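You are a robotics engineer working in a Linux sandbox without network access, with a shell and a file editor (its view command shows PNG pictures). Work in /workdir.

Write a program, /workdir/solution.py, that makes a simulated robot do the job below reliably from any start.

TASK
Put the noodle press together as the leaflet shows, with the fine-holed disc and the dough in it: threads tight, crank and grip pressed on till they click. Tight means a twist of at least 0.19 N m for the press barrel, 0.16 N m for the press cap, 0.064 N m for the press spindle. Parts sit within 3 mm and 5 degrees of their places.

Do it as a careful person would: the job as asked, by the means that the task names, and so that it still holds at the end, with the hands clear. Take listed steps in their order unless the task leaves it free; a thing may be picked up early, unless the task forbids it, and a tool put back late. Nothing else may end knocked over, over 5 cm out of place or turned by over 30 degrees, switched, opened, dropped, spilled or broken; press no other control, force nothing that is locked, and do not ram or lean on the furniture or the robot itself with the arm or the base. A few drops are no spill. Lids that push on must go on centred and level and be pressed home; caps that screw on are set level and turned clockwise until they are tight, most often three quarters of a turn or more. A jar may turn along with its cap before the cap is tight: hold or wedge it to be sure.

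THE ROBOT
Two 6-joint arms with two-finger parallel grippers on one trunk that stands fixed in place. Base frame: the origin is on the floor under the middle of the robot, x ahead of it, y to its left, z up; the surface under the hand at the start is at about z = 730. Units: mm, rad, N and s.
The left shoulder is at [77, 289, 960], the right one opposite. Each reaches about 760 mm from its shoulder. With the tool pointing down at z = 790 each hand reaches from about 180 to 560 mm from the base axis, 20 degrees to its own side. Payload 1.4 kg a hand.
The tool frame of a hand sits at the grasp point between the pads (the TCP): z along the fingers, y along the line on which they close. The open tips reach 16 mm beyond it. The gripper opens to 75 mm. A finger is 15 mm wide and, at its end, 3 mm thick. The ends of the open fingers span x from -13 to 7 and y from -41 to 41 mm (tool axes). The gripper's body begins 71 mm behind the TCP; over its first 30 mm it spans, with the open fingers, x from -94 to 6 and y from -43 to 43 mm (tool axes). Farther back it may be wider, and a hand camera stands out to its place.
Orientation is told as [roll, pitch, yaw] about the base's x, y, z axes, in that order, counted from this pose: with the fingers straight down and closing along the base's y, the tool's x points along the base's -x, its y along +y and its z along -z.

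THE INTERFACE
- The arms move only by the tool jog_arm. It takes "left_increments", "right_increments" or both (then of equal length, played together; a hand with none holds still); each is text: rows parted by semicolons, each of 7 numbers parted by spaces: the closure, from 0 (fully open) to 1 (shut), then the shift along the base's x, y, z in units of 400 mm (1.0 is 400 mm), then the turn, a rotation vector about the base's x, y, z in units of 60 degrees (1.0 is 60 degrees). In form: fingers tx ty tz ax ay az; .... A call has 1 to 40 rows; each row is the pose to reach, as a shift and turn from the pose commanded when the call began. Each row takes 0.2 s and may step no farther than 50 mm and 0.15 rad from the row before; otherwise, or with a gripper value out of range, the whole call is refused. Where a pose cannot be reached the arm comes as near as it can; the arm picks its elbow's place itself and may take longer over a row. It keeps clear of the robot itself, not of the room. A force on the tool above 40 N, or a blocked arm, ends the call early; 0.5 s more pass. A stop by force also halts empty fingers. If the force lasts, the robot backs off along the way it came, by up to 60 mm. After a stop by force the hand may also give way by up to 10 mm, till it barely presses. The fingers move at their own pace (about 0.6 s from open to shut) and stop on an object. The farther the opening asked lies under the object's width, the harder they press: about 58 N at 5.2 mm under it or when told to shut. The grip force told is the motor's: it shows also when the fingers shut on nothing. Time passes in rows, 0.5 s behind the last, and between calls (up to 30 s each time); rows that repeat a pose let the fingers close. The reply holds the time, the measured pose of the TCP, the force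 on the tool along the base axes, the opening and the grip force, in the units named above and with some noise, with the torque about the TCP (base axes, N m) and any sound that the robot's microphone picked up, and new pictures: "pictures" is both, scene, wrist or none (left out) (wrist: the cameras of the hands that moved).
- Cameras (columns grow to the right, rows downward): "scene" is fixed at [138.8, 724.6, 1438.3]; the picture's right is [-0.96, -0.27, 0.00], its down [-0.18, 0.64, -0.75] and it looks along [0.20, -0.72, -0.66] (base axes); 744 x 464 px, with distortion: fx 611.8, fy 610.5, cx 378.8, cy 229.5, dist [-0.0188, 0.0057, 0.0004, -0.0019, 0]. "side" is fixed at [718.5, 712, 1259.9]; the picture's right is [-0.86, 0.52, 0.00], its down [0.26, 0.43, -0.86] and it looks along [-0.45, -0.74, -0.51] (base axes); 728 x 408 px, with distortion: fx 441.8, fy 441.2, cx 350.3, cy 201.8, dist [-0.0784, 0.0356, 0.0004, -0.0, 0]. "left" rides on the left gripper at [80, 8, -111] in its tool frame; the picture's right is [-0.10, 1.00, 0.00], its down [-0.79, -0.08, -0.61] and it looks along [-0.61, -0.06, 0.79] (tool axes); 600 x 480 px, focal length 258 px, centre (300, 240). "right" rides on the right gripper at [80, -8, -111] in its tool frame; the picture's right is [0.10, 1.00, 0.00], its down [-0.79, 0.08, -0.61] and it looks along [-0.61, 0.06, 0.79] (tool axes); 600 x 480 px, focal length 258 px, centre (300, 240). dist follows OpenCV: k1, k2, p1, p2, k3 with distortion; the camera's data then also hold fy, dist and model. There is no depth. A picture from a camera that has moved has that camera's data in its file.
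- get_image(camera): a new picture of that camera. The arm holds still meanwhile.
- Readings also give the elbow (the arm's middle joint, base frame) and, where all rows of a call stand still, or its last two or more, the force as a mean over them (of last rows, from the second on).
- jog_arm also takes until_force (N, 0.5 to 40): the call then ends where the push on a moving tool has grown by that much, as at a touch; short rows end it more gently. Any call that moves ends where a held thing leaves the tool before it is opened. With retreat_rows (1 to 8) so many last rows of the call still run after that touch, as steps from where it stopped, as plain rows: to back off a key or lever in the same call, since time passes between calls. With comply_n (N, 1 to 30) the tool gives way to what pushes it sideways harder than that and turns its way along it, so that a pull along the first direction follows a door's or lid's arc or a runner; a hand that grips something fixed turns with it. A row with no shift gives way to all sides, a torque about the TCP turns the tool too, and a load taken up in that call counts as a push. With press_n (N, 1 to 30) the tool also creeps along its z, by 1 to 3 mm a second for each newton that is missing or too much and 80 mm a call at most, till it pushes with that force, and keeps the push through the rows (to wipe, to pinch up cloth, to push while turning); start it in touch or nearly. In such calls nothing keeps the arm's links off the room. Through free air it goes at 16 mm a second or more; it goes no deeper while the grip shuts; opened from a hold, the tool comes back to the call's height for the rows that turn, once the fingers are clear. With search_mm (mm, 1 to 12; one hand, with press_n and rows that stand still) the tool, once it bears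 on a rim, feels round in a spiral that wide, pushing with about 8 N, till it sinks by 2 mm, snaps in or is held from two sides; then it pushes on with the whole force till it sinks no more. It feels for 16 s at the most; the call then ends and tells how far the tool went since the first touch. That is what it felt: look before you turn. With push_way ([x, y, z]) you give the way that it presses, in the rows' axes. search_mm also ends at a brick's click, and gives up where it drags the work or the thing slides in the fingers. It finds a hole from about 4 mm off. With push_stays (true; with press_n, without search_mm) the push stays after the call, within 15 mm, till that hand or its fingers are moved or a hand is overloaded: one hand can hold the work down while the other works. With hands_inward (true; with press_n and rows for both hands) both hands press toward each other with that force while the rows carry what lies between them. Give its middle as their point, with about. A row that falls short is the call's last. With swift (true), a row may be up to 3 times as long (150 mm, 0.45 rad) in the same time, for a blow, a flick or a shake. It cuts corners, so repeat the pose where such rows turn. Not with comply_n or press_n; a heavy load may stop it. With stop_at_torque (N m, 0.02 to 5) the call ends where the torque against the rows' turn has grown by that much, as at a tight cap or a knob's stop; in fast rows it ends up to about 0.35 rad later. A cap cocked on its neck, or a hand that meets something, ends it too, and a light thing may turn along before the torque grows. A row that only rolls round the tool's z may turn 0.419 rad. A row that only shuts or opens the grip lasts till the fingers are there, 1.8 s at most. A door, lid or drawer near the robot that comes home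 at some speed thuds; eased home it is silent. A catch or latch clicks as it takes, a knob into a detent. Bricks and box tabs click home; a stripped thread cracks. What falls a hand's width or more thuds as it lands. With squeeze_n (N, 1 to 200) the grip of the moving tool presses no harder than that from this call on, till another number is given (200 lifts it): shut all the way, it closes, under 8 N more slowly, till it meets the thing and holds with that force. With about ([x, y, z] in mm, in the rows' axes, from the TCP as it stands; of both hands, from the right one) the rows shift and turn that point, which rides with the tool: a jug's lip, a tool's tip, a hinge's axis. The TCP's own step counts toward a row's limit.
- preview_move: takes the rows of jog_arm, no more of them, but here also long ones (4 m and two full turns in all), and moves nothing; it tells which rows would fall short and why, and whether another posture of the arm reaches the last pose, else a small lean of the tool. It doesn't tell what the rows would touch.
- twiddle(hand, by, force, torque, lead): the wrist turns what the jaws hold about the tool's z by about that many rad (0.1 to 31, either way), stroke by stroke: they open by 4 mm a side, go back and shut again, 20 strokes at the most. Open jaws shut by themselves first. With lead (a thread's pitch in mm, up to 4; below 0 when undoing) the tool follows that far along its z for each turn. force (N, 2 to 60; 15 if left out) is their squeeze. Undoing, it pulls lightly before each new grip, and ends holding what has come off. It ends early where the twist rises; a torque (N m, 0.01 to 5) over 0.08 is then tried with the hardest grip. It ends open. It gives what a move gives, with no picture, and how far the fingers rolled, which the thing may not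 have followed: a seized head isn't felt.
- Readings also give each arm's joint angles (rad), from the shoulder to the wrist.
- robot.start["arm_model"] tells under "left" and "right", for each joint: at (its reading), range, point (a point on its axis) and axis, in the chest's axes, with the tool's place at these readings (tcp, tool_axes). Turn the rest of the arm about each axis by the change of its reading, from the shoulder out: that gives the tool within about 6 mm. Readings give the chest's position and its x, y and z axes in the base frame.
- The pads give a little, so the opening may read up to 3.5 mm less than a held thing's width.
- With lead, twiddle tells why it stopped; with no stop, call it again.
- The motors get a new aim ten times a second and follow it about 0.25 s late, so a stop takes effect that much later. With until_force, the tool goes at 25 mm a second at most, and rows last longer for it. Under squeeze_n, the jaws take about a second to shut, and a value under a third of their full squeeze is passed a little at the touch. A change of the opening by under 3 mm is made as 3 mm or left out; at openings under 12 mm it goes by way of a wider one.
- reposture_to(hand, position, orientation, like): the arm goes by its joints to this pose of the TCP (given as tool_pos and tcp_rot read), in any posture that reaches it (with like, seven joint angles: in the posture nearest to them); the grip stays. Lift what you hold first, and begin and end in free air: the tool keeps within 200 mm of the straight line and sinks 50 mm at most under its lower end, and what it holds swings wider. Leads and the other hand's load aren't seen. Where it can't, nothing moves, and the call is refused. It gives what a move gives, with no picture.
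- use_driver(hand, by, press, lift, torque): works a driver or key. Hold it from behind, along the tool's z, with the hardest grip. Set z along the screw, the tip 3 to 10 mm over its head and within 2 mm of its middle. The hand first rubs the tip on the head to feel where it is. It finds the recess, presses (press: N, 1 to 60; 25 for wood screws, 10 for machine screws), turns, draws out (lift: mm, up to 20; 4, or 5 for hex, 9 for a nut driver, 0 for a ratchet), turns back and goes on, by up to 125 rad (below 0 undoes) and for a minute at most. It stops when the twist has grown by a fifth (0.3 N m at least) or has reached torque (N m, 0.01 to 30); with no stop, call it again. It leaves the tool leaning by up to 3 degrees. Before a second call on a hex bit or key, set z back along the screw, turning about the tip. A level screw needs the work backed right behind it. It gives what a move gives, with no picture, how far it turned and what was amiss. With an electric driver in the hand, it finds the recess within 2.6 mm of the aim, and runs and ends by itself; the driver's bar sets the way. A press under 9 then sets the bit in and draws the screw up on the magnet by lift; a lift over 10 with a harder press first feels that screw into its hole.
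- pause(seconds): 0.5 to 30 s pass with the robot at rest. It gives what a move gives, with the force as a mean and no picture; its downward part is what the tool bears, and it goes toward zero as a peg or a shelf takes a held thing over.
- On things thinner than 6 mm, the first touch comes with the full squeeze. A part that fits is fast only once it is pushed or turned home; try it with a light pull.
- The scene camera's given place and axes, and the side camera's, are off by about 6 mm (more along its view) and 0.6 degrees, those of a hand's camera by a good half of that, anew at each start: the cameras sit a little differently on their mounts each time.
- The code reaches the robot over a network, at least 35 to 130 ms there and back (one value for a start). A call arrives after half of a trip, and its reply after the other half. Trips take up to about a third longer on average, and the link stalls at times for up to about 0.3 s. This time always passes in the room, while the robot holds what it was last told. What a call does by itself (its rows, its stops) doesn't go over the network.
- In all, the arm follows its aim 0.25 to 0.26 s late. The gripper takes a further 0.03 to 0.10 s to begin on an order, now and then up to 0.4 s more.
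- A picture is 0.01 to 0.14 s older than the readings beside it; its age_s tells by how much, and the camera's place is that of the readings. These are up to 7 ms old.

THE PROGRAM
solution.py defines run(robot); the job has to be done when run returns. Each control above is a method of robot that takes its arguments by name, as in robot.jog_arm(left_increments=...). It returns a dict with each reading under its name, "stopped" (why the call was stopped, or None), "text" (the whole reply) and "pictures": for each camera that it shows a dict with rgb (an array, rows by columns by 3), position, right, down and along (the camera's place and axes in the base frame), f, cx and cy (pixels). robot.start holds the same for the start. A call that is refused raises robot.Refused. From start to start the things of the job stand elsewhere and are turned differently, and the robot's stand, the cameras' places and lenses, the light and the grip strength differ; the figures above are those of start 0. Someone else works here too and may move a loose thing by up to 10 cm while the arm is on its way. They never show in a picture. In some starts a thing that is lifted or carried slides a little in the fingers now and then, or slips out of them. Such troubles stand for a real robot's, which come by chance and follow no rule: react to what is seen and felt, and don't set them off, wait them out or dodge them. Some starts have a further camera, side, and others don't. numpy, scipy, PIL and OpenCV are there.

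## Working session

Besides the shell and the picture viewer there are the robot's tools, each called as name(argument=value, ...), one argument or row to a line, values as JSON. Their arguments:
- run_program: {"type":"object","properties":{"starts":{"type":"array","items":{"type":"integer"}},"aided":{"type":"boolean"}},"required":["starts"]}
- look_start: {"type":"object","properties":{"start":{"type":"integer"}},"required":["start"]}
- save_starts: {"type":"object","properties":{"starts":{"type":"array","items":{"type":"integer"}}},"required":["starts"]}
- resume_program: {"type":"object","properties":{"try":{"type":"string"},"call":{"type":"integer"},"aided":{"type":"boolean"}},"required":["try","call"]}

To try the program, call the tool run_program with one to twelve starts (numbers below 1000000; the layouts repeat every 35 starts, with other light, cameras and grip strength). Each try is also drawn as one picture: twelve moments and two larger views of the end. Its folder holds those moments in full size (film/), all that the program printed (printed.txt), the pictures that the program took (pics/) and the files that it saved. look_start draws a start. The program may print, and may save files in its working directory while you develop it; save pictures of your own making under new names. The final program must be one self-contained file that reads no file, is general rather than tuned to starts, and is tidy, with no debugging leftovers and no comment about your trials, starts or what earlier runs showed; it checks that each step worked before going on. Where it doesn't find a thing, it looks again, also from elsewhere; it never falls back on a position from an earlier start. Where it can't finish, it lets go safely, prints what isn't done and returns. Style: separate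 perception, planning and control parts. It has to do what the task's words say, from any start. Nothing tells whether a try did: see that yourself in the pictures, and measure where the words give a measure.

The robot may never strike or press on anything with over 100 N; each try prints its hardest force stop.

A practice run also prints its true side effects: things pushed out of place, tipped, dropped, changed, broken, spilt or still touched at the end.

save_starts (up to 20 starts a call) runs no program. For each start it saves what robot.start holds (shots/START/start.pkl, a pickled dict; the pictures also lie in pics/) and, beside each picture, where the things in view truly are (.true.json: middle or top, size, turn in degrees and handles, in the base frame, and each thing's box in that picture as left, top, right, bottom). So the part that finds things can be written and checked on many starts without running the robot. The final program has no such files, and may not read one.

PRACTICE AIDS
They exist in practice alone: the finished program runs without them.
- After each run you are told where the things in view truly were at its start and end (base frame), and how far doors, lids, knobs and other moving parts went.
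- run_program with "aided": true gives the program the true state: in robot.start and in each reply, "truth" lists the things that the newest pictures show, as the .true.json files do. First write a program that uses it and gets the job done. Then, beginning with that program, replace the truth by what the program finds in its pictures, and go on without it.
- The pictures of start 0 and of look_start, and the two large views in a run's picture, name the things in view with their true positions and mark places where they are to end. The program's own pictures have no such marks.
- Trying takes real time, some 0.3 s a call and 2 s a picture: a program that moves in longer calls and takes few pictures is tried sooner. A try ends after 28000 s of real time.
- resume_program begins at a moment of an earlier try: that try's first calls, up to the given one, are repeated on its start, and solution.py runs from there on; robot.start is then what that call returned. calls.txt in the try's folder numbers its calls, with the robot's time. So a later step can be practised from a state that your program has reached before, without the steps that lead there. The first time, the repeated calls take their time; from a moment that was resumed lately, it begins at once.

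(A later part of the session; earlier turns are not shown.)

```bash
cd /workdir; mkdir -p dev/v; cat > dev/lay.py <<'E'
import json,pickle,glob
import numpy as np
names=['press ring','fine-holed disc','star disc','ribbon disc','press barrel','dough roll','press piston','press cap','press spindle','press crank','wooden crank grip','blue parts board','noodle press leaflet']
def truth(s):
    T={}
    for f in glob.glob(f'/workdir/shots/{s}/pics/*.true.json'):
        for t in json.load(open(f))['things']: T[t['name']]=t
    return T
if __name__=='__main__':
  for n in names:
    print(n)
    for s in range(35):
        T=truth(s)
        t=T.get(n)
        if t: print('  ',s,t['centre'],t['size'],t['yaw'],t['tilt'],t['foot_top_z'],{k:v for k,v in t.items() if k not in('name','centre','size','yaw','tilt','foot_top_z','box')})
  allN=set()
  for s in range(35): allN|=set(truth(s))
  print(allN-set(names))
E
python3 dev/lay.py | sed 's/\.0//g; s/{}//'
```

```text
press ring
   0 [409, -40, 751] [162, 62, 19] -90 0 [742, 761] 
   1 [409, 10, 751] [162, 62, 19] -90 0 [742, 761] 
   2 [509, -90, 751] [162, 62, 19] -90 0 [742, 761] 
   3 [459, 10, 751] [162, 62, 19] -90 0 [742, 761] 
   4 [459, -40, 751] [162, 62, 19] -90 0 [742, 761] 
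   5 [509, 10, 751] [162, 62, 19] -90 0 [742, 761] 
   6 [459, 60, 751] [162, 62, 19] -90 0 [742, 761] 
   7 [509, -40, 751] [162, 62, 19] -90 0 [742, 761] 
   8 [459, 10, 751] [162, 62, 19] -90 0 [742, 761] 
   9 [459, -90, 751] [162, 62, 19] -90 0 [742, 761] 
   10 [559, -90, 751] [162, 62, 19] -90 0 [742, 761] 
   11 [459, 10, 751] [162, 62, 19] -90 0 [742, 761] 
   12 [509, -40, 751] [162, 62, 19] -90 0 [742, 761] 
   13 [509, 10, 751] [162, 62, 19] -90 0 [742, 761] 
   14 [459, -90, 751] [162, 62, 19] -90 0 [742, 761] 
   15 [459, -90, 751] [162, 62, 19] -90 0 [742, 761] 
   16 [509, 10, 751] [162, 62, 19] -90 0 [742, 761] 
   17 [409, -40, 751] [162, 62, 19] -90 0 [742, 761] 
   18 [459, 10, 751] [162, 62, 19] -90 0 [742, 761] 
   19 [459, 10, 751] [162, 62, 19] -90 0 [742, 761] 
   20 [559, 60, 751] [162, 62, 19] -90 0 [742, 761] 
   21 [459, 10, 751] [162, 62, 19] -90 0 [742, 761] 
   22 [509, 10, 751] [162, 62, 19] -90 0 [742, 761] 
   23 [459, -40, 751] [162, 62, 19] -90 0 [742, 761] 
   24 [509, -140, 751] [162, 62, 19] -90 0 [742, 761] 
   25 [509, -140, 751] [162, 62, 19] -90 0 [742, 761] 
   26 [409, 10, 751] [162, 62, 19] -90 0 [742, 761] 
   28 [559, -40, 751] [162, 62, 19] -90 0 [742, 761] 
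   29 [509, -90, 751] [162, 62, 19] -90 0 [742, 761] 
   30 [359, 10, 751] [162, 62, 19] -90 0 [742, 761] 
   31 [459, -90, 751] [162, 62, 19] -90 0 [742, 761] 
   32 [409, -40, 751] [162, 62, 19] -90 0 [742, 761] 
   33 [409, -90, 751] [162, 62, 19] -90 0 [742, 761] 
   34 [409, 10, 751] [162, 62, 19] -90 0 [742, 761] 
fine-holed disc
   0 [279, 185, 753] [49, 49, 2] -90 0 [752, 754] 
   1 [279, 235, 753] [49, 49, 2] -90 0 [752, 754] 
   2 [379, 135, 753] [49, 49, 2] -90 0 [752, 754] 
   3 [329, 235, 753] [49, 49, 2] -90 0 [752, 754] 
   4 [329, 185, 753] [49, 49, 2] -90 0 [752, 754] 
   5 [379, 235, 753] [49, 49, 2] -90 0 [752, 754] 
   6 [329, 285, 753] [49, 49, 2] -90 0 [752, 754] 
   7 [379, 185, 753] [49, 49, 2] -90 0 [752, 754] 
   8 [329, 235, 753] [49, 49, 2] -90 0 [752, 754] 
   9 [329, 135, 753] [49, 49, 2] -90 0 [752, 754] 
   10 [429, 135, 753] [49, 49, 2] -90 0 [752, 754] 
   11 [329, 235, 753] [49, 49, 2] -90 0 [752, 754] 
   12 [379, 185, 753] [49, 49, 2] -90 0 [752, 754] 
   13 [379, 235, 753] [49, 49, 2] -90 0 [752, 754] 
   14 [329, 135, 753] [49, 49, 2] -90 0 [752, 754] 
   15 [329, 135, 753] [49, 49, 2] -90 0 [752, 754] 
   16 [379, 235, 753] [49, 49, 2] -90 0 [752, 754] 
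   17 [279, 185, 753] [49, 49, 2] -90 0 [752, 754] 
   18 [329, 235, 753] [49, 49, 2] -90 0 [752, 754] 
   19 [329, 235, 753] [49, 49, 2] -90 0 [752, 754] 
   20 [429, 285, 753] [49, 49, 2] -90 0 [752, 754] 
   21 [329, 235, 753] [49, 49, 2] -90 0 [752, 754] 
   22 [379, 235, 753] [49, 49, 2] -90 0 [752, 754] 
   23 [329, 185, 753] [49, 49, 2] -90 0 [752, 754] 
   24 [379, 85, 753] [49, 49, 2] -90 0 [752, 754] 
   25 [379, 85, 753] [49, 49, 2] -90 0 [752, 754] 
   26 [279, 235, 753] [49, 49, 2] -90 0 [752, 754] 
   27 [379, 85, 753] [49, 49, 2] -90 0 [752, 754] 
   28 [429, 185, 753] [49, 49, 2] -90 0 [752, 754] 
   29 [379, 135, 753] [49, 49, 2] -90 0 [752, 754] 
   30 [229, 235, 753] [49, 49, 2] -90 0 [752, 754] 
   31 [329, 135, 753] [49, 49, 2] -90 0 [752, 754] 
   32 [279, 185, 753] [49, 49, 2] -90 0 [752, 754] 
   33 [279, 135, 753] [49, 49, 2] -90 0 [752, 754] 
   34 [279, 235, 753] [49, 49, 2] -90 0 [752, 754] 
star disc
   0 [279, 100, 753] [49, 49, 2] -90 0 [752, 754] 
   1 [279, 150, 753] [49, 49, 2] -90 0 [752, 754] 
   2 [379, 50, 753] [49, 49, 2] -90 0 [752, 754] 
   3 [329, 150, 753] [49, 49, 2] -90 0 [752, 754] 
   4 [329, 100, 753] [49, 49, 2] -90 0 [752, 754] 
   5 [379, 150, 753] [49, 49, 2] -90 0 [752, 754] 
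   6 [329, 200, 753] [49, 49, 2] -90 0 [752, 754] 
   7 [379, 100, 753] [49, 49, 2] -90 0 [752, 754] 
   8 [329, 150, 753] [49, 49, 2] -90 0 [752, 754] 
   9 [329, 50, 753] [49, 49, 2] -90 0 [752, 754] 
   10 [429, 50, 753] [49, 49, 2] -90 0 [752, 754] 
   11 [329, 150, 753] [49, 49, 2] -90 0 [752, 754] 
   12 [379, 100, 753] [49, 49, 2] -90 0 [752, 754] 
   13 [379, 150, 753] [49, 49, 2] -90 0 [752, 754] 
   14 [329, 50, 753] [49, 49, 2] -90 0 [752, 754] 
   15 [329, 50, 753] [49, 49, 2] -90 0 [752, 754] 
   16 [379, 150, 753] [49, 49, 2] -90 0 [752, 754] 
   17 [279, 100, 753] [49, 49, 2] -90 0 [752, 754] 
   18 [329, 150, 753] [49, 49, 2] -90 0 [752, 754] 
   19 [329, 150, 753] [49, 49, 2] -90 0 [752, 754] 
   20 [429, 200, 753] [49, 49, 2] -90 0 [752, 754] 
   21 [329, 150, 753] [49, 49, 2] -90 0 [752, 754] 
   22 [379, 150, 753] [49, 49, 2] -90 0 [752, 754] 
   23 [329, 100, 753] [49, 49, 2] -90 0 [752, 754] 
   24 [379, 0, 753] [49, 49, 2] -90 0 [752, 754] 
   25 [379, 0, 753] [49, 49, 2] -90 0 [752, 754] 
   26 [279, 150, 753] [49, 49, 2] -90 0 [752, 754] 
   27 [379, 0, 753] [49, 49, 2] -90 0 [752, 754] 
   28 [429, 100, 753] [49, 49, 2] -90 0 [752, 754] 
   29 [379, 50, 753] [49, 49, 2] -90 0 [752, 754] 
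   30 [229, 150, 753] [49, 49, 2] -90 0 [752, 754] 
   31 [329, 50, 753] [49, 49, 2] -90 0 [752, 754] 
   32 [279, 100, 753] [49, 49, 2] -90 0 [752, 754] 
   33 [279, 50, 753] [49, 49, 2] -90 0 [752, 754] 
   34 [279, 150, 753] [49, 49, 2] -90 0 [752, 754] 
ribbon disc
   0 [279, 270, 753] [49, 48, 2] -90 0 [752, 754] 
   1 [279, 320, 753] [49, 48, 2] -90 0 [752, 754] 
   2 [379, 220, 753] [49, 48, 2] -90 0 [752, 754] 
   3 [329, 320, 753] [49, 48, 2] -90 0 [752, 754] 
   4 [329, 270, 753] [49, 48, 2] -90 0 [752, 754] 
   5 [379, 320, 753] [49, 48, 2] -90 0 [752, 754] 
   6 [329, 370, 753] [49, 48, 2] -90 0 [752, 754] 
   7 [379, 270, 753] [49, 48, 2] -90 0 [752, 754] 
   8 [329, 320, 753] [49, 48, 2] -90 0 [752, 754] 
   9 [329, 220, 753] [49, 48, 2] -90 0 [752, 754] 
   10 [429, 220, 753] [49, 48, 2] -90 0 [752, 754] 
   11 [329, 320, 753] [49, 48, 2] -90 0 [752, 754] 
   12 [379, 270, 753] [49, 48, 2] -90 0 [752, 754] 
   13 [379, 320, 753] [49, 48, 2] -90 0 [752, 754] 
   14 [329, 220, 753] [49, 48, 2] -90 0 [752, 754] 
   15 [329, 220, 753] [49, 48, 2] -90 0 [752, 754] 
   16 [379, 320, 753] [49, 48, 2] -90 0 [752, 754] 
   17 [279, 270, 753] [49, 48, 2] -90 0 [752, 754] 
   18 [329, 320, 753] [49, 48, 2] -90 0 [752, 754] 
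   19 [329, 320, 753] [49, 48, 2] -90 0 [752, 754] 
   20 [429, 370, 753] [49, 48, 2] -90 0 [752, 754] 
   21 [329, 320, 753] [49, 48, 2] -90 0 [752, 754] 
   22 [379, 320, 753] [49, 48, 2] -90 0 [752, 754] 
   23 [329, 270, 753] [49, 48, 2] -90 0 [752, 754] 
   24 [379, 170, 753] [49, 48, 2] -90 0 [752, 754] 
   25 [379, 170, 753] [49, 48, 2] -90 0 [752, 754] 
   26 [279, 320, 753] [49, 48, 2] -90 0 [752, 754] 
   27 [379, 170, 753] [49, 48, 2] -90 0 [752, 754] 
   28 [429, 270, 753] [49, 48, 2] -90 0 [752, 754] 
   29 [379, 220, 753] [49, 48, 2] -90 0 [752, 754] 
   30 [229, 320, 753] [49, 48, 2] -90 0 [752, 754] 
   31 [329, 220, 753] [49, 48, 2] -90 0 [752, 754] 
   32 [279, 270, 753] [49, 48, 2] -90 0 [752, 754] 
   33 [279, 220, 753] [49, 48, 2] -90 0 [752, 754] 
   34 [279, 320, 753] [49, 48, 2] -90 0 [752, 754] 
press barrel
   0 [290, 0, 767] [50, 50, 110] 54 90 [742, 792] 
   1 [515, -24, 767] [50, 50, 110] 135 90 [742, 792] 
   2 [449, -332, 767] [50, 50, 110] 73 90 [742, 792] 
   3 [595, 24, 767] [50, 50, 110] 163 90 [742, 792] 
   4 [264, -178, 767] [50, 50, 110] 66 90 [742, 792] 
   5 [291, -251, 767] [50, 50, 110] 9 90 [742, 792] 
   6 [337, -326, 767] [50, 50, 110] 58 90 [742, 792] 
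   7 [608, -181, 767] [50, 50, 110] -168 90 [742, 792] 
   8 [500, -176, 767] [50, 50, 110] 119 90 [742, 792] 
   9 [593, -222, 767] [50, 50, 110] -138 90 [742, 792] 
   10 [349, -187, 767] [50, 50, 110] 91 90 [742, 792] 
   11 [310, 27, 767] [50, 50, 110] 100 90 [742, 792] 
   12 [615, -269, 767] [50, 50, 110] 145 90 [742, 792] 
   13 [475, -399, 767] [50, 50, 110] 101 90 [742, 792] 
   14 [605, -23, 766] [50, 50, 110] 9 103 [730, 803] 
   15 [374, -500, 767] [50, 50, 110] 136 90 [742, 792] 
   16 [514, -399, 767] [50, 50, 110] 114 90 [742, 792] 
   17 [311, -31, 767] [50, 50, 110] 140 90 [742, 792] 
   18 [261, -155, 767] [50, 50, 110] 40 90 [742, 792] 
   19 [495, -220, 767] [50, 50, 110] 74 90 [742, 792] 
   20 [467, 114, 767] [50, 50, 110] 87 90 [742, 792] 
   21 [266, 46, 767] [50, 50, 110] -6 90 [742, 792] 
   22 [597, 87, 767] [50, 50, 110] 128 90 [742, 792] 
   23 [242, -200, 767] [50, 50, 110] 8 90 [742, 792] 
   24 [298, -196, 767] [50, 50, 110] 141 90 [742, 792] 
   25 [635, -259, 767] [50, 50, 110] 140 90 [742, 792] 
   26 [415, -171, 767] [50, 50, 110] 129 90 [742, 792] 
   27 [624, -255, 767] [50, 50, 110] -39 90 [739, 795] 
   28 [434, -142, 767] [50, 50, 110] 43 90 [742, 792] 
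   29 [431, -105, 767] [50, 50, 110] 29 90 [742, 792] 
   30 [438, -60, 767] [50, 50, 110] 80 90 [742, 792] 
   31 [592, -420, 767] [50, 50, 110] 166 90 [742, 792] 
   32 [204, -75, 767] [50, 50, 110] 46 90 [742, 792] 
   33 [497, -316, 767] [50, 50, 110] 65 90 [742, 792] 
   34 [507, -88, 767] [50, 50, 110] 96 90 [742, 792] 
dough roll
   0 [495, 226, 783] [41, 41, 82] -161 0 [742, 824] 
   1 [197, 95, 783] [41, 41, 82] -145 0 [742, 824] 
   2 [682, 134, 766] [41, 41, 82] -21 58 [724, 808] 
   3 [392, 278, 783] [41, 41, 82] 68 0 [742, 824] 
   4 [419, 231, 783] [41, 41, 82] -126 0 [742, 824] 
   5 [331, 52, 783] [41, 41, 82] -142 0 [742, 824] 
   6 [355, 107, 783] [41, 41, 82] -84 0 [742, 824] 
   7 [614, 143, 783] [41, 41, 82] -81 0 [742, 824] 
   8 [244, 56, 783] [41, 41, 82] 14 0 [742, 824] 
   9 [475, 155, 783] [41, 41, 82] 60 0 [742, 824] 
   10 [541, 35, 783] [41, 41, 82] 152 0 [742, 824] 
   11 [640, 63, 770] [41, 41, 82] 113 48 [722, 818] 
   12 [425, -84, 783] [41, 41, 82] -127 0 [742, 824] 
   13 [640, -82, 783] [41, 41, 82] -168 0 [742, 824] 
   14 [372, -88, 783] [41, 41, 82] -177 0 [742, 824] 
   15 [532, -13, 783] [41, 41, 82] 140 0 [742, 824] 
   16 [397, -33, 783] [41, 41, 82] -15 0 [742, 824] 
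   17 [500, -171, 783] [41, 41, 82] -14 0 [742, 824] 
   18 [477, 128, 783] [41, 41, 82] -88 0 [742, 824] 
   19 [380, -69, 783] [41, 41, 82] -10 0 [742, 824] 
   20 [638, -18, 783] [41, 41, 82] 142 0 [742, 824] 
   21 [413, -129, 783] [41, 41, 82] -75 0 [742, 824] 
   22 [620, 172, 783] [41, 41, 82] 95 0 [742, 824] 
   23 [637, 85, 760] [41, 41, 82] 172 74 [728, 792] 
   24 [545, -10, 783] [41, 41, 82] 126 0 [742, 824] 
   25 [624, 0, 783] [41, 41, 82] 121 0 [742, 824] 
   26 [370, 181, 783] [41, 41, 82] 2 0 [742, 824] 
   27 [690, 6, 755] [41, 41, 82] -92 82 [725, 785] 
   28 [490, 236, 783] [41, 41, 82] 10 0 [742, 824] 
   29 [486, 195, 783] [41, 41, 82] -108 0 [742, 824] 
   30 [288, -39, 783] [41, 41, 82] -176 0 [742, 824] 
   31 [639, -14, 753] [41, 41, 82] -112 85 [726, 780] 
   32 [575, -127, 771] [41, 41, 82] 10 0 [730, 812] 
   33 [529, 73, 783] [41, 41, 82] 119 0 [742, 824] 
   34 [575, 23, 771] [41, 41, 82] -14 0 [730, 812] 
press piston
   0 [384, 268, 754] [43, 43, 24] 86 0 [742, 766] 
   1 [399, 243, 754] [43, 43, 24] -41 0 [742, 766] 
   2 [608, -34, 754] [43, 43, 24] 61 0 [742, 766] 
   3 [231, 82, 751] [43, 43, 24] -174 35 [728, 774] 
   4 [592, 169, 754] [43, 43, 24] -70 0 [742, 766] 
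   5 [472, 228, 754] [43, 43, 24] -20 0 [742, 766] 
   6 [563, 45, 754] [43, 43, 24] -104 0 [742, 766] 
   7 [484, 119, 754] [43, 43, 24] -19 0 [742, 766] 
   8 [614, 135, 749] [43, 43, 24] -43 23 [726, 771] 
   9 [263, 56, 754] [43, 43, 24] 82 0 [742, 766] 
   10 [387, -31, 754] [43, 43, 24] 102 0 [742, 766] 
   11 [569, 290, 754] [43, 43, 24] -8 0 [742, 766] 
   12 [496, 119, 754] [43, 43, 24] -76 0 [742, 766] 
   13 [642, 216, 754] [43, 43, 24] -4 0 [742, 766] 
   14 [300, -56, 754] [43, 43, 24] 177 0 [742, 766] 
   15 [464, 267, 754] [43, 43, 24] -90 0 [742, 766] 
   16 [302, 48, 754] [43, 43, 24] -33 0 [742, 766] 
   17 [523, 70, 754] [43, 43, 24] -87 0 [742, 766] 
   18 [565, 122, 754] [43, 43, 24] 51 0 [742, 766] 
   19 [484, 313, 754] [43, 43, 24] -61 0 [742, 766] 
   20 [356, 96, 754] [43, 43, 24] 178 0 [742, 766] 
   21 [607, 201, 751] [43, 43, 24] 34 35 [725, 778] 
   22 [308, 95, 754] [43, 43, 24] 73 0 [742, 766] 
   23 [335, -70, 754] [43, 43, 24] -42 0 [742, 766] 
   24 [548, 193, 754] [43, 43, 24] -136 0 [742, 766] 
   25 [446, 166, 754] [43, 43, 24] -19 0 [742, 766] 
   26 [298, -9, 754] [43, 43, 24] -39 0 [742, 766] 
   27 [485, 227, 754] [43, 43, 24] -135 0 [742, 766] 
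   28 [431, -21, 754] [43, 43, 24] 59 0 [742, 766] 
   29 [374, -20, 754] [43, 43, 24] 53 0 [742, 766] 
   30 [477, 90, 754] [43, 43, 24] -139 0 [742, 766] 
   31 [364, -105, 754] [43, 43, 24] 104 0 [742, 766] 
   32 [566, 43, 748] [43, 43, 24] 145 21 [726, 770] 
   33 [472, 252, 754] [43, 43, 24] -11 0 [742, 766] 
   34 [434, 193, 754] [43, 43, 24] -96 0 [742, 766] 
press cap
   0 [209, -92, 757] [58, 58, 30] 25 0 [742, 772] 
   1 [284, -328, 757] [58, 58, 30] 1 0 [742, 772] 
   2 [337, -105, 757] [58, 58, 30] -108 0 [742, 772] 
   3 [519, -172, 757] [58, 58, 30] 108 0 [742, 772] 
   4 [273, -16, 757] [58, 58, 30] -48 0 [742, 772] 
   5 [611, 23, 757] [58, 58, 30] -90 0 [742, 772] 
   6 [301, -26, 757] [58, 58, 30] 152 0 [742, 772] 
   7 [382, -74, 757] [58, 58, 30] -48 0 [742, 772] 
   8 [366, 63, 757] [58, 58, 30] 93 0 [742, 772] 
   9 [263, -291, 757] [58, 58, 30] 59 0 [742, 772] 
   10 [464, -225, 757] [58, 58, 30] -44 0 [742, 772] 
   11 [273, -290, 757] [58, 58, 30] -137 0 [742, 772] 
   12 [341, -11, 757] [58, 58, 30] 82 0 [742, 772] 
   13 [381, -127, 757] [58, 58, 30] 164 0 [742, 772] 
   14 [514, -295, 757] [58, 58, 30] 86 0 [742, 772] 
   15 [302, -70, 757] [58, 58, 30] 145 0 [742, 772] 
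   16 [648, 24, 757] [58, 58, 30] 105 0 [742, 772] 
   17 [285, -436, 757] [58, 58, 30] -42 0 [742, 772] 
   18 [277, -269, 757] [58, 58, 30] -179 0 [742, 772] 
   19 [366, 2, 757] [58, 58, 30] -89 0 [742, 772] 
   20 [361, -34, 757] [58, 58, 30] -130 0 [742, 772] 
   21 [610, -75, 754] [58, 58, 30] 175 20 [729, 779] 
   22 [556, -175, 757] [58, 58, 30] -125 0 [742, 772] 
   23 [498, -171, 757] [58, 58, 30] -105 0 [742, 772] 
   24 [405, -131, 757] [58, 58, 30] -85 0 [742, 772] 
   25 [355, -112, 757] [58, 58, 30] 82 0 [742, 772] 
   26 [510, 17, 757] [58, 58, 30] -108 0 [742, 772] 
   27 [605, -537, 757] [58, 58, 30] 169 0 [742, 772] 
   28 [377, -363, 757] [58, 58, 30] 143 0 [742, 772] 
   29 [605, -237, 757] [58, 58, 30] -179 0 [742, 772] 
   30 [420, -167, 757] [58, 58, 30] -71 0 [742, 772] 
   31 [461, -306, 757] [58, 58, 30] -143 0 [742, 772] 
   32 [320, -36, 757] [58, 58, 30] -99 0 [742, 772] 
   33 [302, -81, 757] [58, 58, 30] -143 0 [742, 772] 
   34 [375, -405, 757] [58, 58, 30] -32 0 [742, 772] 
press spindle
   0 [459, -360, 801] [22, 22, 119] -90 0 [742, 861] 
   1 [459, -310, 801] [22, 22, 119] -90 0 [742, 861] 
   2 [559, -410, 801] [22, 22, 119] -90 0 [742, 861] 
   3 [509, -310, 801] [22, 22, 119] -90 0 [742, 861] 
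   4 [509, -360, 801] [22, 22, 119] -90 0 [742, 861] 
   5 [559, -310, 801] [22, 22, 119] -90 0 [742, 861] 
   6 [509, -260, 801] [22, 22, 119] -90 0 [742, 861] 
   7 [559, -360, 801] [22, 22, 119] -90 0 [742, 861] 
   8 [509, -310, 801] [22, 22, 119] -90 0 [742, 861] 
   9 [509, -410, 801] [22, 22, 119] -90 0 [742, 861] 
   10 [609, -410, 801] [22, 22, 119] -90 0 [742, 861] 
   11 [509, -310, 801] [22, 22, 119] -90 0 [742, 861] 
   12 [559, -360, 801] [22, 22, 119] -90 0 [742, 861] 
   13 [559, -310, 801] [22, 22, 119] -90 0 [742, 861] 
   14 [509, -410, 801] [22, 22, 119] -90 0 [742, 861] 
   15 [509, -410, 801] [22, 22, 119] -90 0 [742, 861] 
   16 [559, -310, 801] [22, 22, 119] -90 0 [742, 861] 
   17 [459, -360, 801] [22, 22, 119] -90 0 [742, 861] 
   18 [509, -310, 801] [22, 22, 119] -90 0 [742, 861] 
   19 [509, -310, 801] [22, 22, 119] -90 0 [742, 861] 
   20 [609, -260, 801] [22, 22, 119] -90 0 [742, 861] 
   21 [509, -310, 801] [22, 22, 119] -90 0 [742, 861] 
   22 [559, -310, 801] [22, 22, 119] -90 0 [742, 861] 
   23 [509, -360, 801] [22, 22, 119] -90 0 [742, 861] 
   24 [559, -460, 801] [22, 22, 119] -90 0 [742, 861] 
   25 [559, -460, 801] [22, 22, 119] -90 0 [742, 861] 
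   26 [459, -310, 801] [22, 22, 119] -90 0 [742, 861] 
   27 [559, -460, 801] [22, 22, 119] -90 0 [742, 861] 
   28 [609, -360, 801] [22, 22, 119] -90 0 [742, 861] 
   29 [559, -410, 801] [22, 22, 119] -90 0 [742, 861] 
   30 [409, -310, 801] [22, 22, 119] -90 0 [742, 861] 
   31 [509, -410, 801] [22, 22, 119] -90 0 [742, 861] 
   32 [459, -360, 801] [22, 22, 119] -90 0 [742, 861] 
   33 [459, -410, 801] [22, 22, 119] -90 0 [742, 861] 
   34 [459, -310, 801] [22, 22, 119] -90 0 [742, 861] 
press crank
   0 [349, -365, 764] [69, 19, 28] -90 0 [750, 778] 
   1 [349, -315, 764] [69, 19, 28] -90 0 [750, 778] 
   2 [449, -415, 764] [69, 19, 28] -90 0 [750, 778] 
   3 [399, -315, 764] [69, 19, 28] -90 0 [750, 778] 
   4 [399, -365, 764] [69, 19, 28] -90 0 [750, 778] 
   5 [449, -315, 764] [69, 19, 28] -90 0 [750, 778] 
   6 [399, -265, 764] [69, 19, 28] -90 0 [750, 778] 
   7 [449, -365, 764] [69, 19, 28] -90 0 [750, 778] 
   8 [399, -315, 764] [69, 19, 28] -90 0 [750, 778] 
   9 [399, -415, 764] [69, 19, 28] -90 0 [750, 778] 
   10 [499, -415, 764] [69, 19, 28] -90 0 [750, 778] 
   11 [399, -315, 764] [69, 19, 28] -90 0 [750, 778] 
   12 [449, -365, 764] [69, 19, 28] -90 0 [750, 778] 
   13 [449, -315, 764] [69, 19, 28] -90 0 [750, 778] 
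   14 [399, -415, 764] [69, 19, 28] -90 0 [750, 778] 
   15 [399, -415, 764] [69, 19, 28] -90 0 [750, 778] 
   16 [449, -315, 764] [69, 19, 28] -90 0 [750, 778] 
   17 [349, -365, 764] [69, 19, 28] -90 0 [750, 778] 
   18 [399, -315, 764] [69, 19, 28] -90 0 [750, 778] 
   19 [399, -315, 764] [69, 19, 28] -90 0 [750, 778] 
   20 [499, -265, 764] [69, 19, 28] -90 0 [750, 778] 
   21 [399, -315, 764] [69, 19, 28] -90 0 [750, 778] 
   22 [449, -315, 764] [69, 19, 28] -90 0 [750, 778] 
   23 [399, -365, 764] [69, 19, 28] -90 0 [750, 778] 
   24 [449, -465, 764] [69, 19, 28] -90 0 [750, 778] 
   25 [449, -465, 764] [69, 19, 28] -90 0 [750, 778] 
   26 [349, -315, 764] [69, 19, 28] -90 0 [750, 778] 
   27 [449, -465, 764] [69, 19, 28] -90 0 [750, 778] 
   28 [499, -365, 764] [69, 19, 28] -90 0 [750, 778] 
   29 [449, -415, 764] [69, 19, 28] -90 0 [750, 778] 
   30 [299, -315, 764] [69, 19, 28] -90 0 [750, 778] 
   31 [399, -415, 764] [69, 19, 28] -90 0 [750, 778] 
   32 [349, -365, 764] [69, 19, 28] -90 0 [750, 778] 
   33 [349, -415, 764] [69, 19, 28] -90 0 [750, 778] 
   34 [349, -315, 764] [69, 19, 28] -90 0 [750, 778] 
wooden crank grip
   0 [472, -31, 753] [23, 23, 35] 129 88 [741, 765] 
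   1 [302, -206, 753] [23, 23, 35] 166 88 [741, 765] 
   2 [464, -502, 753] [23, 23, 35] -178 88 [741, 765] 
   3 [331, -107, 753] [23, 23, 35] -112 88 [741, 765] 
   4 [354, -446, 753] [23, 23, 35] -133 88 [741, 765] 
   5 [587, -212, 753] [23, 23, 35] 50 88 [741, 765] 
   6 [355, -190, 753] [23, 23, 35] 57 88 [741, 765] 
   7 [504, -437, 753] [23, 23, 35] 147 88 [741, 765] 
   8 [550, -312, 753] [23, 23, 35] -62 88 [741, 765] 
   9 [549, -145, 753] [23, 23, 35] -63 88 [741, 765] 
   10 [350, -332, 753] [23, 23, 35] -110 88 [741, 765] 
   11 [515, 33, 753] [23, 23, 35] -98 88 [741, 765] 
   12 [506, -305, 753] [23, 23, 35] -99 88 [741, 765] 
   13 [306, -170, 753] [23, 23, 35] 102 88 [741, 765] 
   14 [249, -303, 753] [23, 23, 35] -68 88 [741, 765] 
   15 [270, 10, 753] [23, 23, 35] -51 88 [741, 765] 
   16 [357, -319, 753] [23, 23, 35] 111 88 [741, 765] 
   17 [368, -276, 753] [23, 23, 35] -49 88 [741, 765] 
   18 [251, 31, 753] [23, 23, 35] -83 88 [741, 765] 
   19 [562, -389, 753] [23, 23, 35] -106 88 [741, 765] 
   20 [593, -360, 753] [23, 23, 35] 34 88 [741, 765] 
   21 [536, -145, 753] [23, 23, 35] -117 88 [741, 765] 
   22 [452, -198, 753] [23, 23, 35] -33 88 [741, 765] 
   23 [301, -219, 753] [23, 23, 35] -21 88 [741, 765] 
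   24 [588, -535, 753] [23, 23, 35] -134 88 [741, 765] 
   25 [587, -140, 753] [23, 23, 35] -35 88 [741, 765] 
   26 [335, -214, 753] [23, 23, 35] -71 88 [741, 765] 
   27 [278, -98, 747] [23, 23, 35] -173 131 [727, 767] 
   28 [503, -153, 753] [23, 23, 35] -170 88 [741, 765] 
   29 [434, -193, 753] [23, 23, 35] 64 88 [741, 765] 
   30 [223, 66, 753] [23, 23, 35] -173 88 [741, 765] 
   31 [524, -447, 753] [23, 23, 35] 175 88 [741, 765] 
   32 [247, -339, 753] [23, 23, 35] 132 88 [741, 765] 
   33 [470, -153, 753] [23, 23, 35] -155 88 [741, 765] 
   34 [531, -162, 753] [23, 23, 35] 84 88 [741, 765] 
blue parts board
   0 [369, -70, 753] [860, 360, 47] -90 0 [730, 777] 
   1 [369, -20, 753] [860, 360, 47] -90 0 [730, 777] 
   2 [469, -120, 753] [860, 360, 47] -90 0 [730, 777] 
   3 [419, -20, 753] [860, 360, 47] -90 0 [730, 777] 
   4 [419, -70, 753] [860, 360, 47] -90 0 [730, 777] 
   5 [469, -20, 753] [860, 360, 47] -90 0 [730, 777] 
   6 [419, 30, 753] [860, 360, 47] -90 0 [730, 777] 
   7 [469, -70, 753] [860, 360, 47] -90 0 [730, 777] 
   8 [419, -20, 753] [860, 360, 47] -90 0 [730, 777] 
   9 [419, -120, 753] [860, 360, 47] -90 0 [730, 777] 
   10 [519, -120, 753] [860, 360, 47] -90 0 [730, 777] 
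   11 [419, -20, 753] [860, 360, 47] -90 0 [730, 777] 
   12 [469, -70, 753] [860, 360, 47] -90 0 [730, 777] 
   13 [469, -20, 753] [860, 360, 47] -90 0 [730, 777] 
   14 [419, -120, 753] [860, 360, 47] -90 0 [730, 777] 
   15 [419, -120, 753] [860, 360, 47] -90 0 [730, 777] 
   16 [469, -20, 753] [860, 360, 47] -90 0 [730, 777] 
   17 [369, -70, 753] [860, 360, 47] -90 0 [730, 777] 
   18 [419, -20, 753] [860, 360, 47] -90 0 [730, 777] 
   19 [419, -20, 753] [860, 360, 47] -90 0 [730, 777] 
   20 [519, 30, 753] [860, 360, 47] -90 0 [730, 777] 
   21 [419, -20, 753] [860, 360, 47] -90 0 [730, 777] 
   22 [469, -20, 753] [860, 360, 47] -90 0 [730, 777] 
   23 [419, -70, 753] [860, 360, 47] -90 0 [730, 777] 
   24 [469, -170, 753] [860, 360, 47] -90 0 [730, 777] 
   25 [469, -170, 753] [860, 360, 47] -90 0 [730, 777] 
   26 [369, -20, 753] [860, 360, 47] -90 0 [730, 777] 
   28 [519, -70, 753] [860, 360, 47] -90 0 [730, 777] 
   29 [469, -120, 753] [860, 360, 47] -90 0 [730, 777] 
   30 [319, -20, 753] [860, 360, 47] -90 0 [730, 777] 
   31 [419, -120, 753] [860, 360, 47] -90 0 [730, 777] 
   32 [369, -70, 753] [860, 360, 47] -90 0 [730, 777] 
   33 [369, -120, 753] [860, 360, 47] -90 0 [730, 777] 
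   34 [369, -20, 753] [860, 360, 47] -90 0 [730, 777] 
noodle press leaflet
   0 [701, 155, 863] [420, 193, 265] -88 0 [730, 995] 
   1 [707, 141, 863] [420, 193, 265] -80 0 [730, 995] 
   13 [799, 155, 863] [420, 193, 265] -85 0 [730, 995] 
   32 [726, 54, 863] [420, 193, 265] -90 0 [730, 995] 
   34 [731, 199, 863] [420, 193, 265] -87 0 [730, 995] 
{'stock pot lid', 'dish brush'}
```

```bash
cd /workdir; python3 -c "
import pickle,cv2,numpy as np
for g in range(2):
  ims=[]
  for s in range(g*12,g*12+12):
    d=pickle.load(open(f'shots/{s}/start.pkl','rb'))
    im=d['pictures']['scene']['rgb'][:,:,::-1]
    print(s,{k:(v['rgb'].shape,v['f']) for k,v in d['pictures'].items()},d['pictures']['scene']['position'],d['left_tool_pos'],d['right_tool_pos'],d['chest position'])
    im=cv2.resize(im,(620,400)); cv2.putText(im,str(s),(5,20),0,0.7,(0,0,255),2); ims.append(im)
  cv2.imwrite(f'dev/v/scenes{g}.jpg',np.vstack([np.hstack(ims[i*3:i*3+3]) for i in range(4)]))
"
```

```text
0 {'scene': ((464, 744, 3), 611.8), 'right': ((480, 600, 3), 257.9), 'left': ((480, 600, 3), 257.9), 'side': ((408, 728, 3), 441.8)} [ 138.8  724.6 1438.3] [317.3, 101.1, 963.0] [305.8, -135.9, 962.5] [0.0, 0.1, 959.9]
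1 {'scene': ((464, 744, 3), 611.8), 'right': ((480, 600, 3), 257.9), 'left': ((480, 600, 3), 257.9), 'side': ((408, 728, 3), 520.5)} [-774.5 1300.8 2157.6] [321.3, 86.7, 963.4] [346.1, -189.7, 962.0] [-0.0, 0.0, 960.1]
2 {'scene': ((464, 744, 3), 590.3), 'right': ((480, 600, 3), 257.9), 'left': ((480, 600, 3), 257.9), 'side': ((408, 728, 3), 520.5)} [ 384.9  568.  1637.2] [290.3, 414.8, 959.3] [365.8, -280.5, 962.4] [0.1, -0.2, 960.1]
3 {'scene': ((464, 744, 3), 611.8), 'right': ((480, 600, 3), 257.9), 'left': ((480, 600, 3), 257.9), 'side': ((408, 728, 3), 520.5)} [ 476.7  984.8 1753.8] [269.1, 62.7, 962.0] [295.2, -156.3, 985.0] [0.1, -0.2, 960.0]
4 {'scene': ((464, 744, 3), 422.7), 'right': ((480, 600, 3), 257.9), 'left': ((480, 600, 3), 257.9), 'side': ((408, 728, 3), 519.6)} [ 774.9  467.3 1545.4] [308.3, 135.3, 962.3] [343.9, -194.0, 962.3] [-0.1, 0.2, 959.8]
5 {'scene': ((464, 744, 3), 568.6), 'right': ((480, 600, 3), 257.9), 'left': ((480, 600, 3), 257.9), 'side': ((408, 728, 3), 520.5)} [ 341.6 -701.4 1479.9] [353.7, 179.8, 962.5] [256.6, -93.6, 1017.1] [0.0, -0.0, 960.1]
6 {'scene': ((464, 744, 3), 481.0), 'right': ((480, 600, 3), 257.9), 'left': ((480, 600, 3), 257.9), 'side': ((408, 728, 3), 520.5)} [ 491.1  848.9 1415.8] [313.7, 119.7, 962.1] [259.9, -79.7, 999.1] [0.0, -0.2, 959.8]
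7 {'scene': ((464, 744, 3), 611.8), 'right': ((480, 600, 3), 257.9), 'left': ((480, 600, 3), 257.9), 'side': ((408, 728, 3), 520.5)} [ 306.5  751.4 1386.1] [323.1, 79.0, 963.5] [333.9, -209.9, 962.1] [-0.0, 0.0, 960.1]
8 {'scene': ((464, 744, 3), 521.1), 'right': ((480, 600, 3), 257.9), 'left': ((480, 600, 3), 257.9), 'side': ((408, 728, 3), 520.5)} [ 434.   687.9 1401.6] [303.0, 140.4, 962.4] [271.9, -452.3, 960.8] [0.1, -0.1, 960.0]
9 {'scene': ((464, 744, 3), 583.9), 'right': ((480, 600, 3), 257.9), 'left': ((480, 600, 3), 257.9), 'side': ((408, 728, 3), 520.5)} [ 752.7 -786.4 1441.3] [274.4, 26.5, 963.2] [293.5, -263.7, 1028.9] [-0.0, -0.1, 959.8]
10 {'scene': ((464, 744, 3), 611.8), 'right': ((480, 600, 3), 257.9), 'left': ((480, 600, 3), 257.9), 'side': ((408, 728, 3), 520.5)} [ 114.4 1186.2 1904.1] [276.5, 10.6, 963.1] [322.2, -226.2, 961.8] [0.0, 0.1, 959.9]
11 {'scene': ((464, 744, 3), 394.7), 'right': ((480, 600, 3), 257.9), 'left': ((480, 600, 3), 257.9), 'side': ((408, 728, 3), 520.5)} [ 696.2  464.1 1674.7] [311.0, 124.4, 963.5] [289.0, -167.2, 984.1] [0.2, 0.1, 960.0]
12 {'scene': ((464, 744, 3), 576.7), 'right': ((480, 600, 3), 257.9), 'left': ((480, 600, 3), 257.9), 'side': ((408, 728, 3), 520.5)} [ 758.3 -733.6 1544.5] [325.1, 87.4, 962.7] [255.0, -475.6, 960.7] [-0.2, 0.1, 959.9]
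13 {'scene': ((464, 744, 3), 611.8), 'right': ((480, 600, 3), 257.9), 'left': ((480, 600, 3), 257.9), 'side': ((408, 728, 3), 520.5)} [  -12.7 -1073.4  1590.3] [372.2, 207.0, 962.4] [306.6, -132.9, 962.8] [-0.1, 0.1, 960.0]
14 {'scene': ((464, 744, 3), 527.7), 'right': ((480, 600, 3), 257.9), 'left': ((480, 600, 3), 257.9), 'side': ((408, 728, 3), 520.5)} [ 742.5 -610.2 1625.5] [271.3, -13.9, 964.5] [292.4, -304.4, 961.3] [0.0, -0.1, 960.1]
15 {'scene': ((464, 744, 3), 611.8), 'right': ((480, 600, 3), 257.9), 'left': ((480, 600, 3), 257.9), 'side': ((408, 728, 3), 520.5)} [  -31.3 -1100.3  1696.6] [265.1, 69.8, 984.9] [332.7, -212.1, 961.8] [0.0, -0.1, 960.0]
16 {'scene': ((464, 744, 3), 581.6), 'right': ((480, 600, 3), 257.9), 'left': ((480, 600, 3), 257.9), 'side': ((408, 728, 3), 520.5)} [ 124.8 -704.5 1617.2] [253.3, 98.7, 1023.2] [300.8, -144.1, 961.9] [-0.1, 0.0, 959.8]
17 {'scene': ((464, 744, 3), 531.2), 'right': ((480, 600, 3), 257.9), 'left': ((480, 600, 3), 257.9), 'side': ((408, 728, 3), 520.5)} [ 626.7  666.  1395. ] [269.4, 53.0, 962.2] [288.2, -269.8, 1017.8] [-0.1, -0.0, 960.0]
18 {'scene': ((464, 744, 3), 611.8), 'right': ((480, 600, 3), 257.9), 'left': ((480, 600, 3), 257.9), 'side': ((408, 728, 3), 520.5)} [-345.1  732.1 1710.8] [323.7, 94.8, 961.9] [373.6, -198.0, 962.5] [-0.0, -0.0, 960.0]
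19 {'scene': ((464, 744, 3), 527.4), 'right': ((480, 600, 3), 257.9), 'left': ((480, 600, 3), 257.9), 'side': ((408, 728, 3), 520.5)} [ 400.   739.3 1376.6] [280.0, 180.5, 1009.7] [278.6, -438.4, 959.3] [-0.1, -0.1, 960.0]
20 {'scene': ((464, 744, 3), 611.8), 'right': ((480, 600, 3), 257.9), 'left': ((480, 600, 3), 257.9), 'side': ((408, 728, 3), 520.5)} [ 550.3 -862.5 1943.3] [312.0, 123.3, 962.5] [268.7, -446.8, 998.9] [-0.1, 0.1, 960.2]
21 {'scene': ((464, 744, 3), 604.2), 'right': ((480, 600, 3), 257.9), 'left': ((480, 600, 3), 257.9), 'side': ((408, 728, 3), 503.8)} [ 451.8 -764.  1583.2] [253.2, 99.9, 1017.4] [265.2, -458.8, 1015.3] [0.2, 0.1, 959.9]
22 {'scene': ((464, 744, 3), 565.0), 'right': ((480, 600, 3), 257.9), 'left': ((480, 600, 3), 257.9), 'side': ((408, 728, 3), 520.5)} [ 650.3 -644.3 1670.4] [323.8, 86.4, 963.0] [251.7, -475.7, 995.2] [0.0, 0.1, 960.0]
23 {'scene': ((464, 744, 3), 611.8), 'right': ((480, 600, 3), 257.9), 'left': ((480, 600, 3), 257.9), 'side': ((408, 728, 3), 520.5)} [ 765.5 -763.2 1391.2] [322.5, 86.5, 963.1] [304.3, -251.1, 988.5] [0.1, -0.0, 959.8]
```

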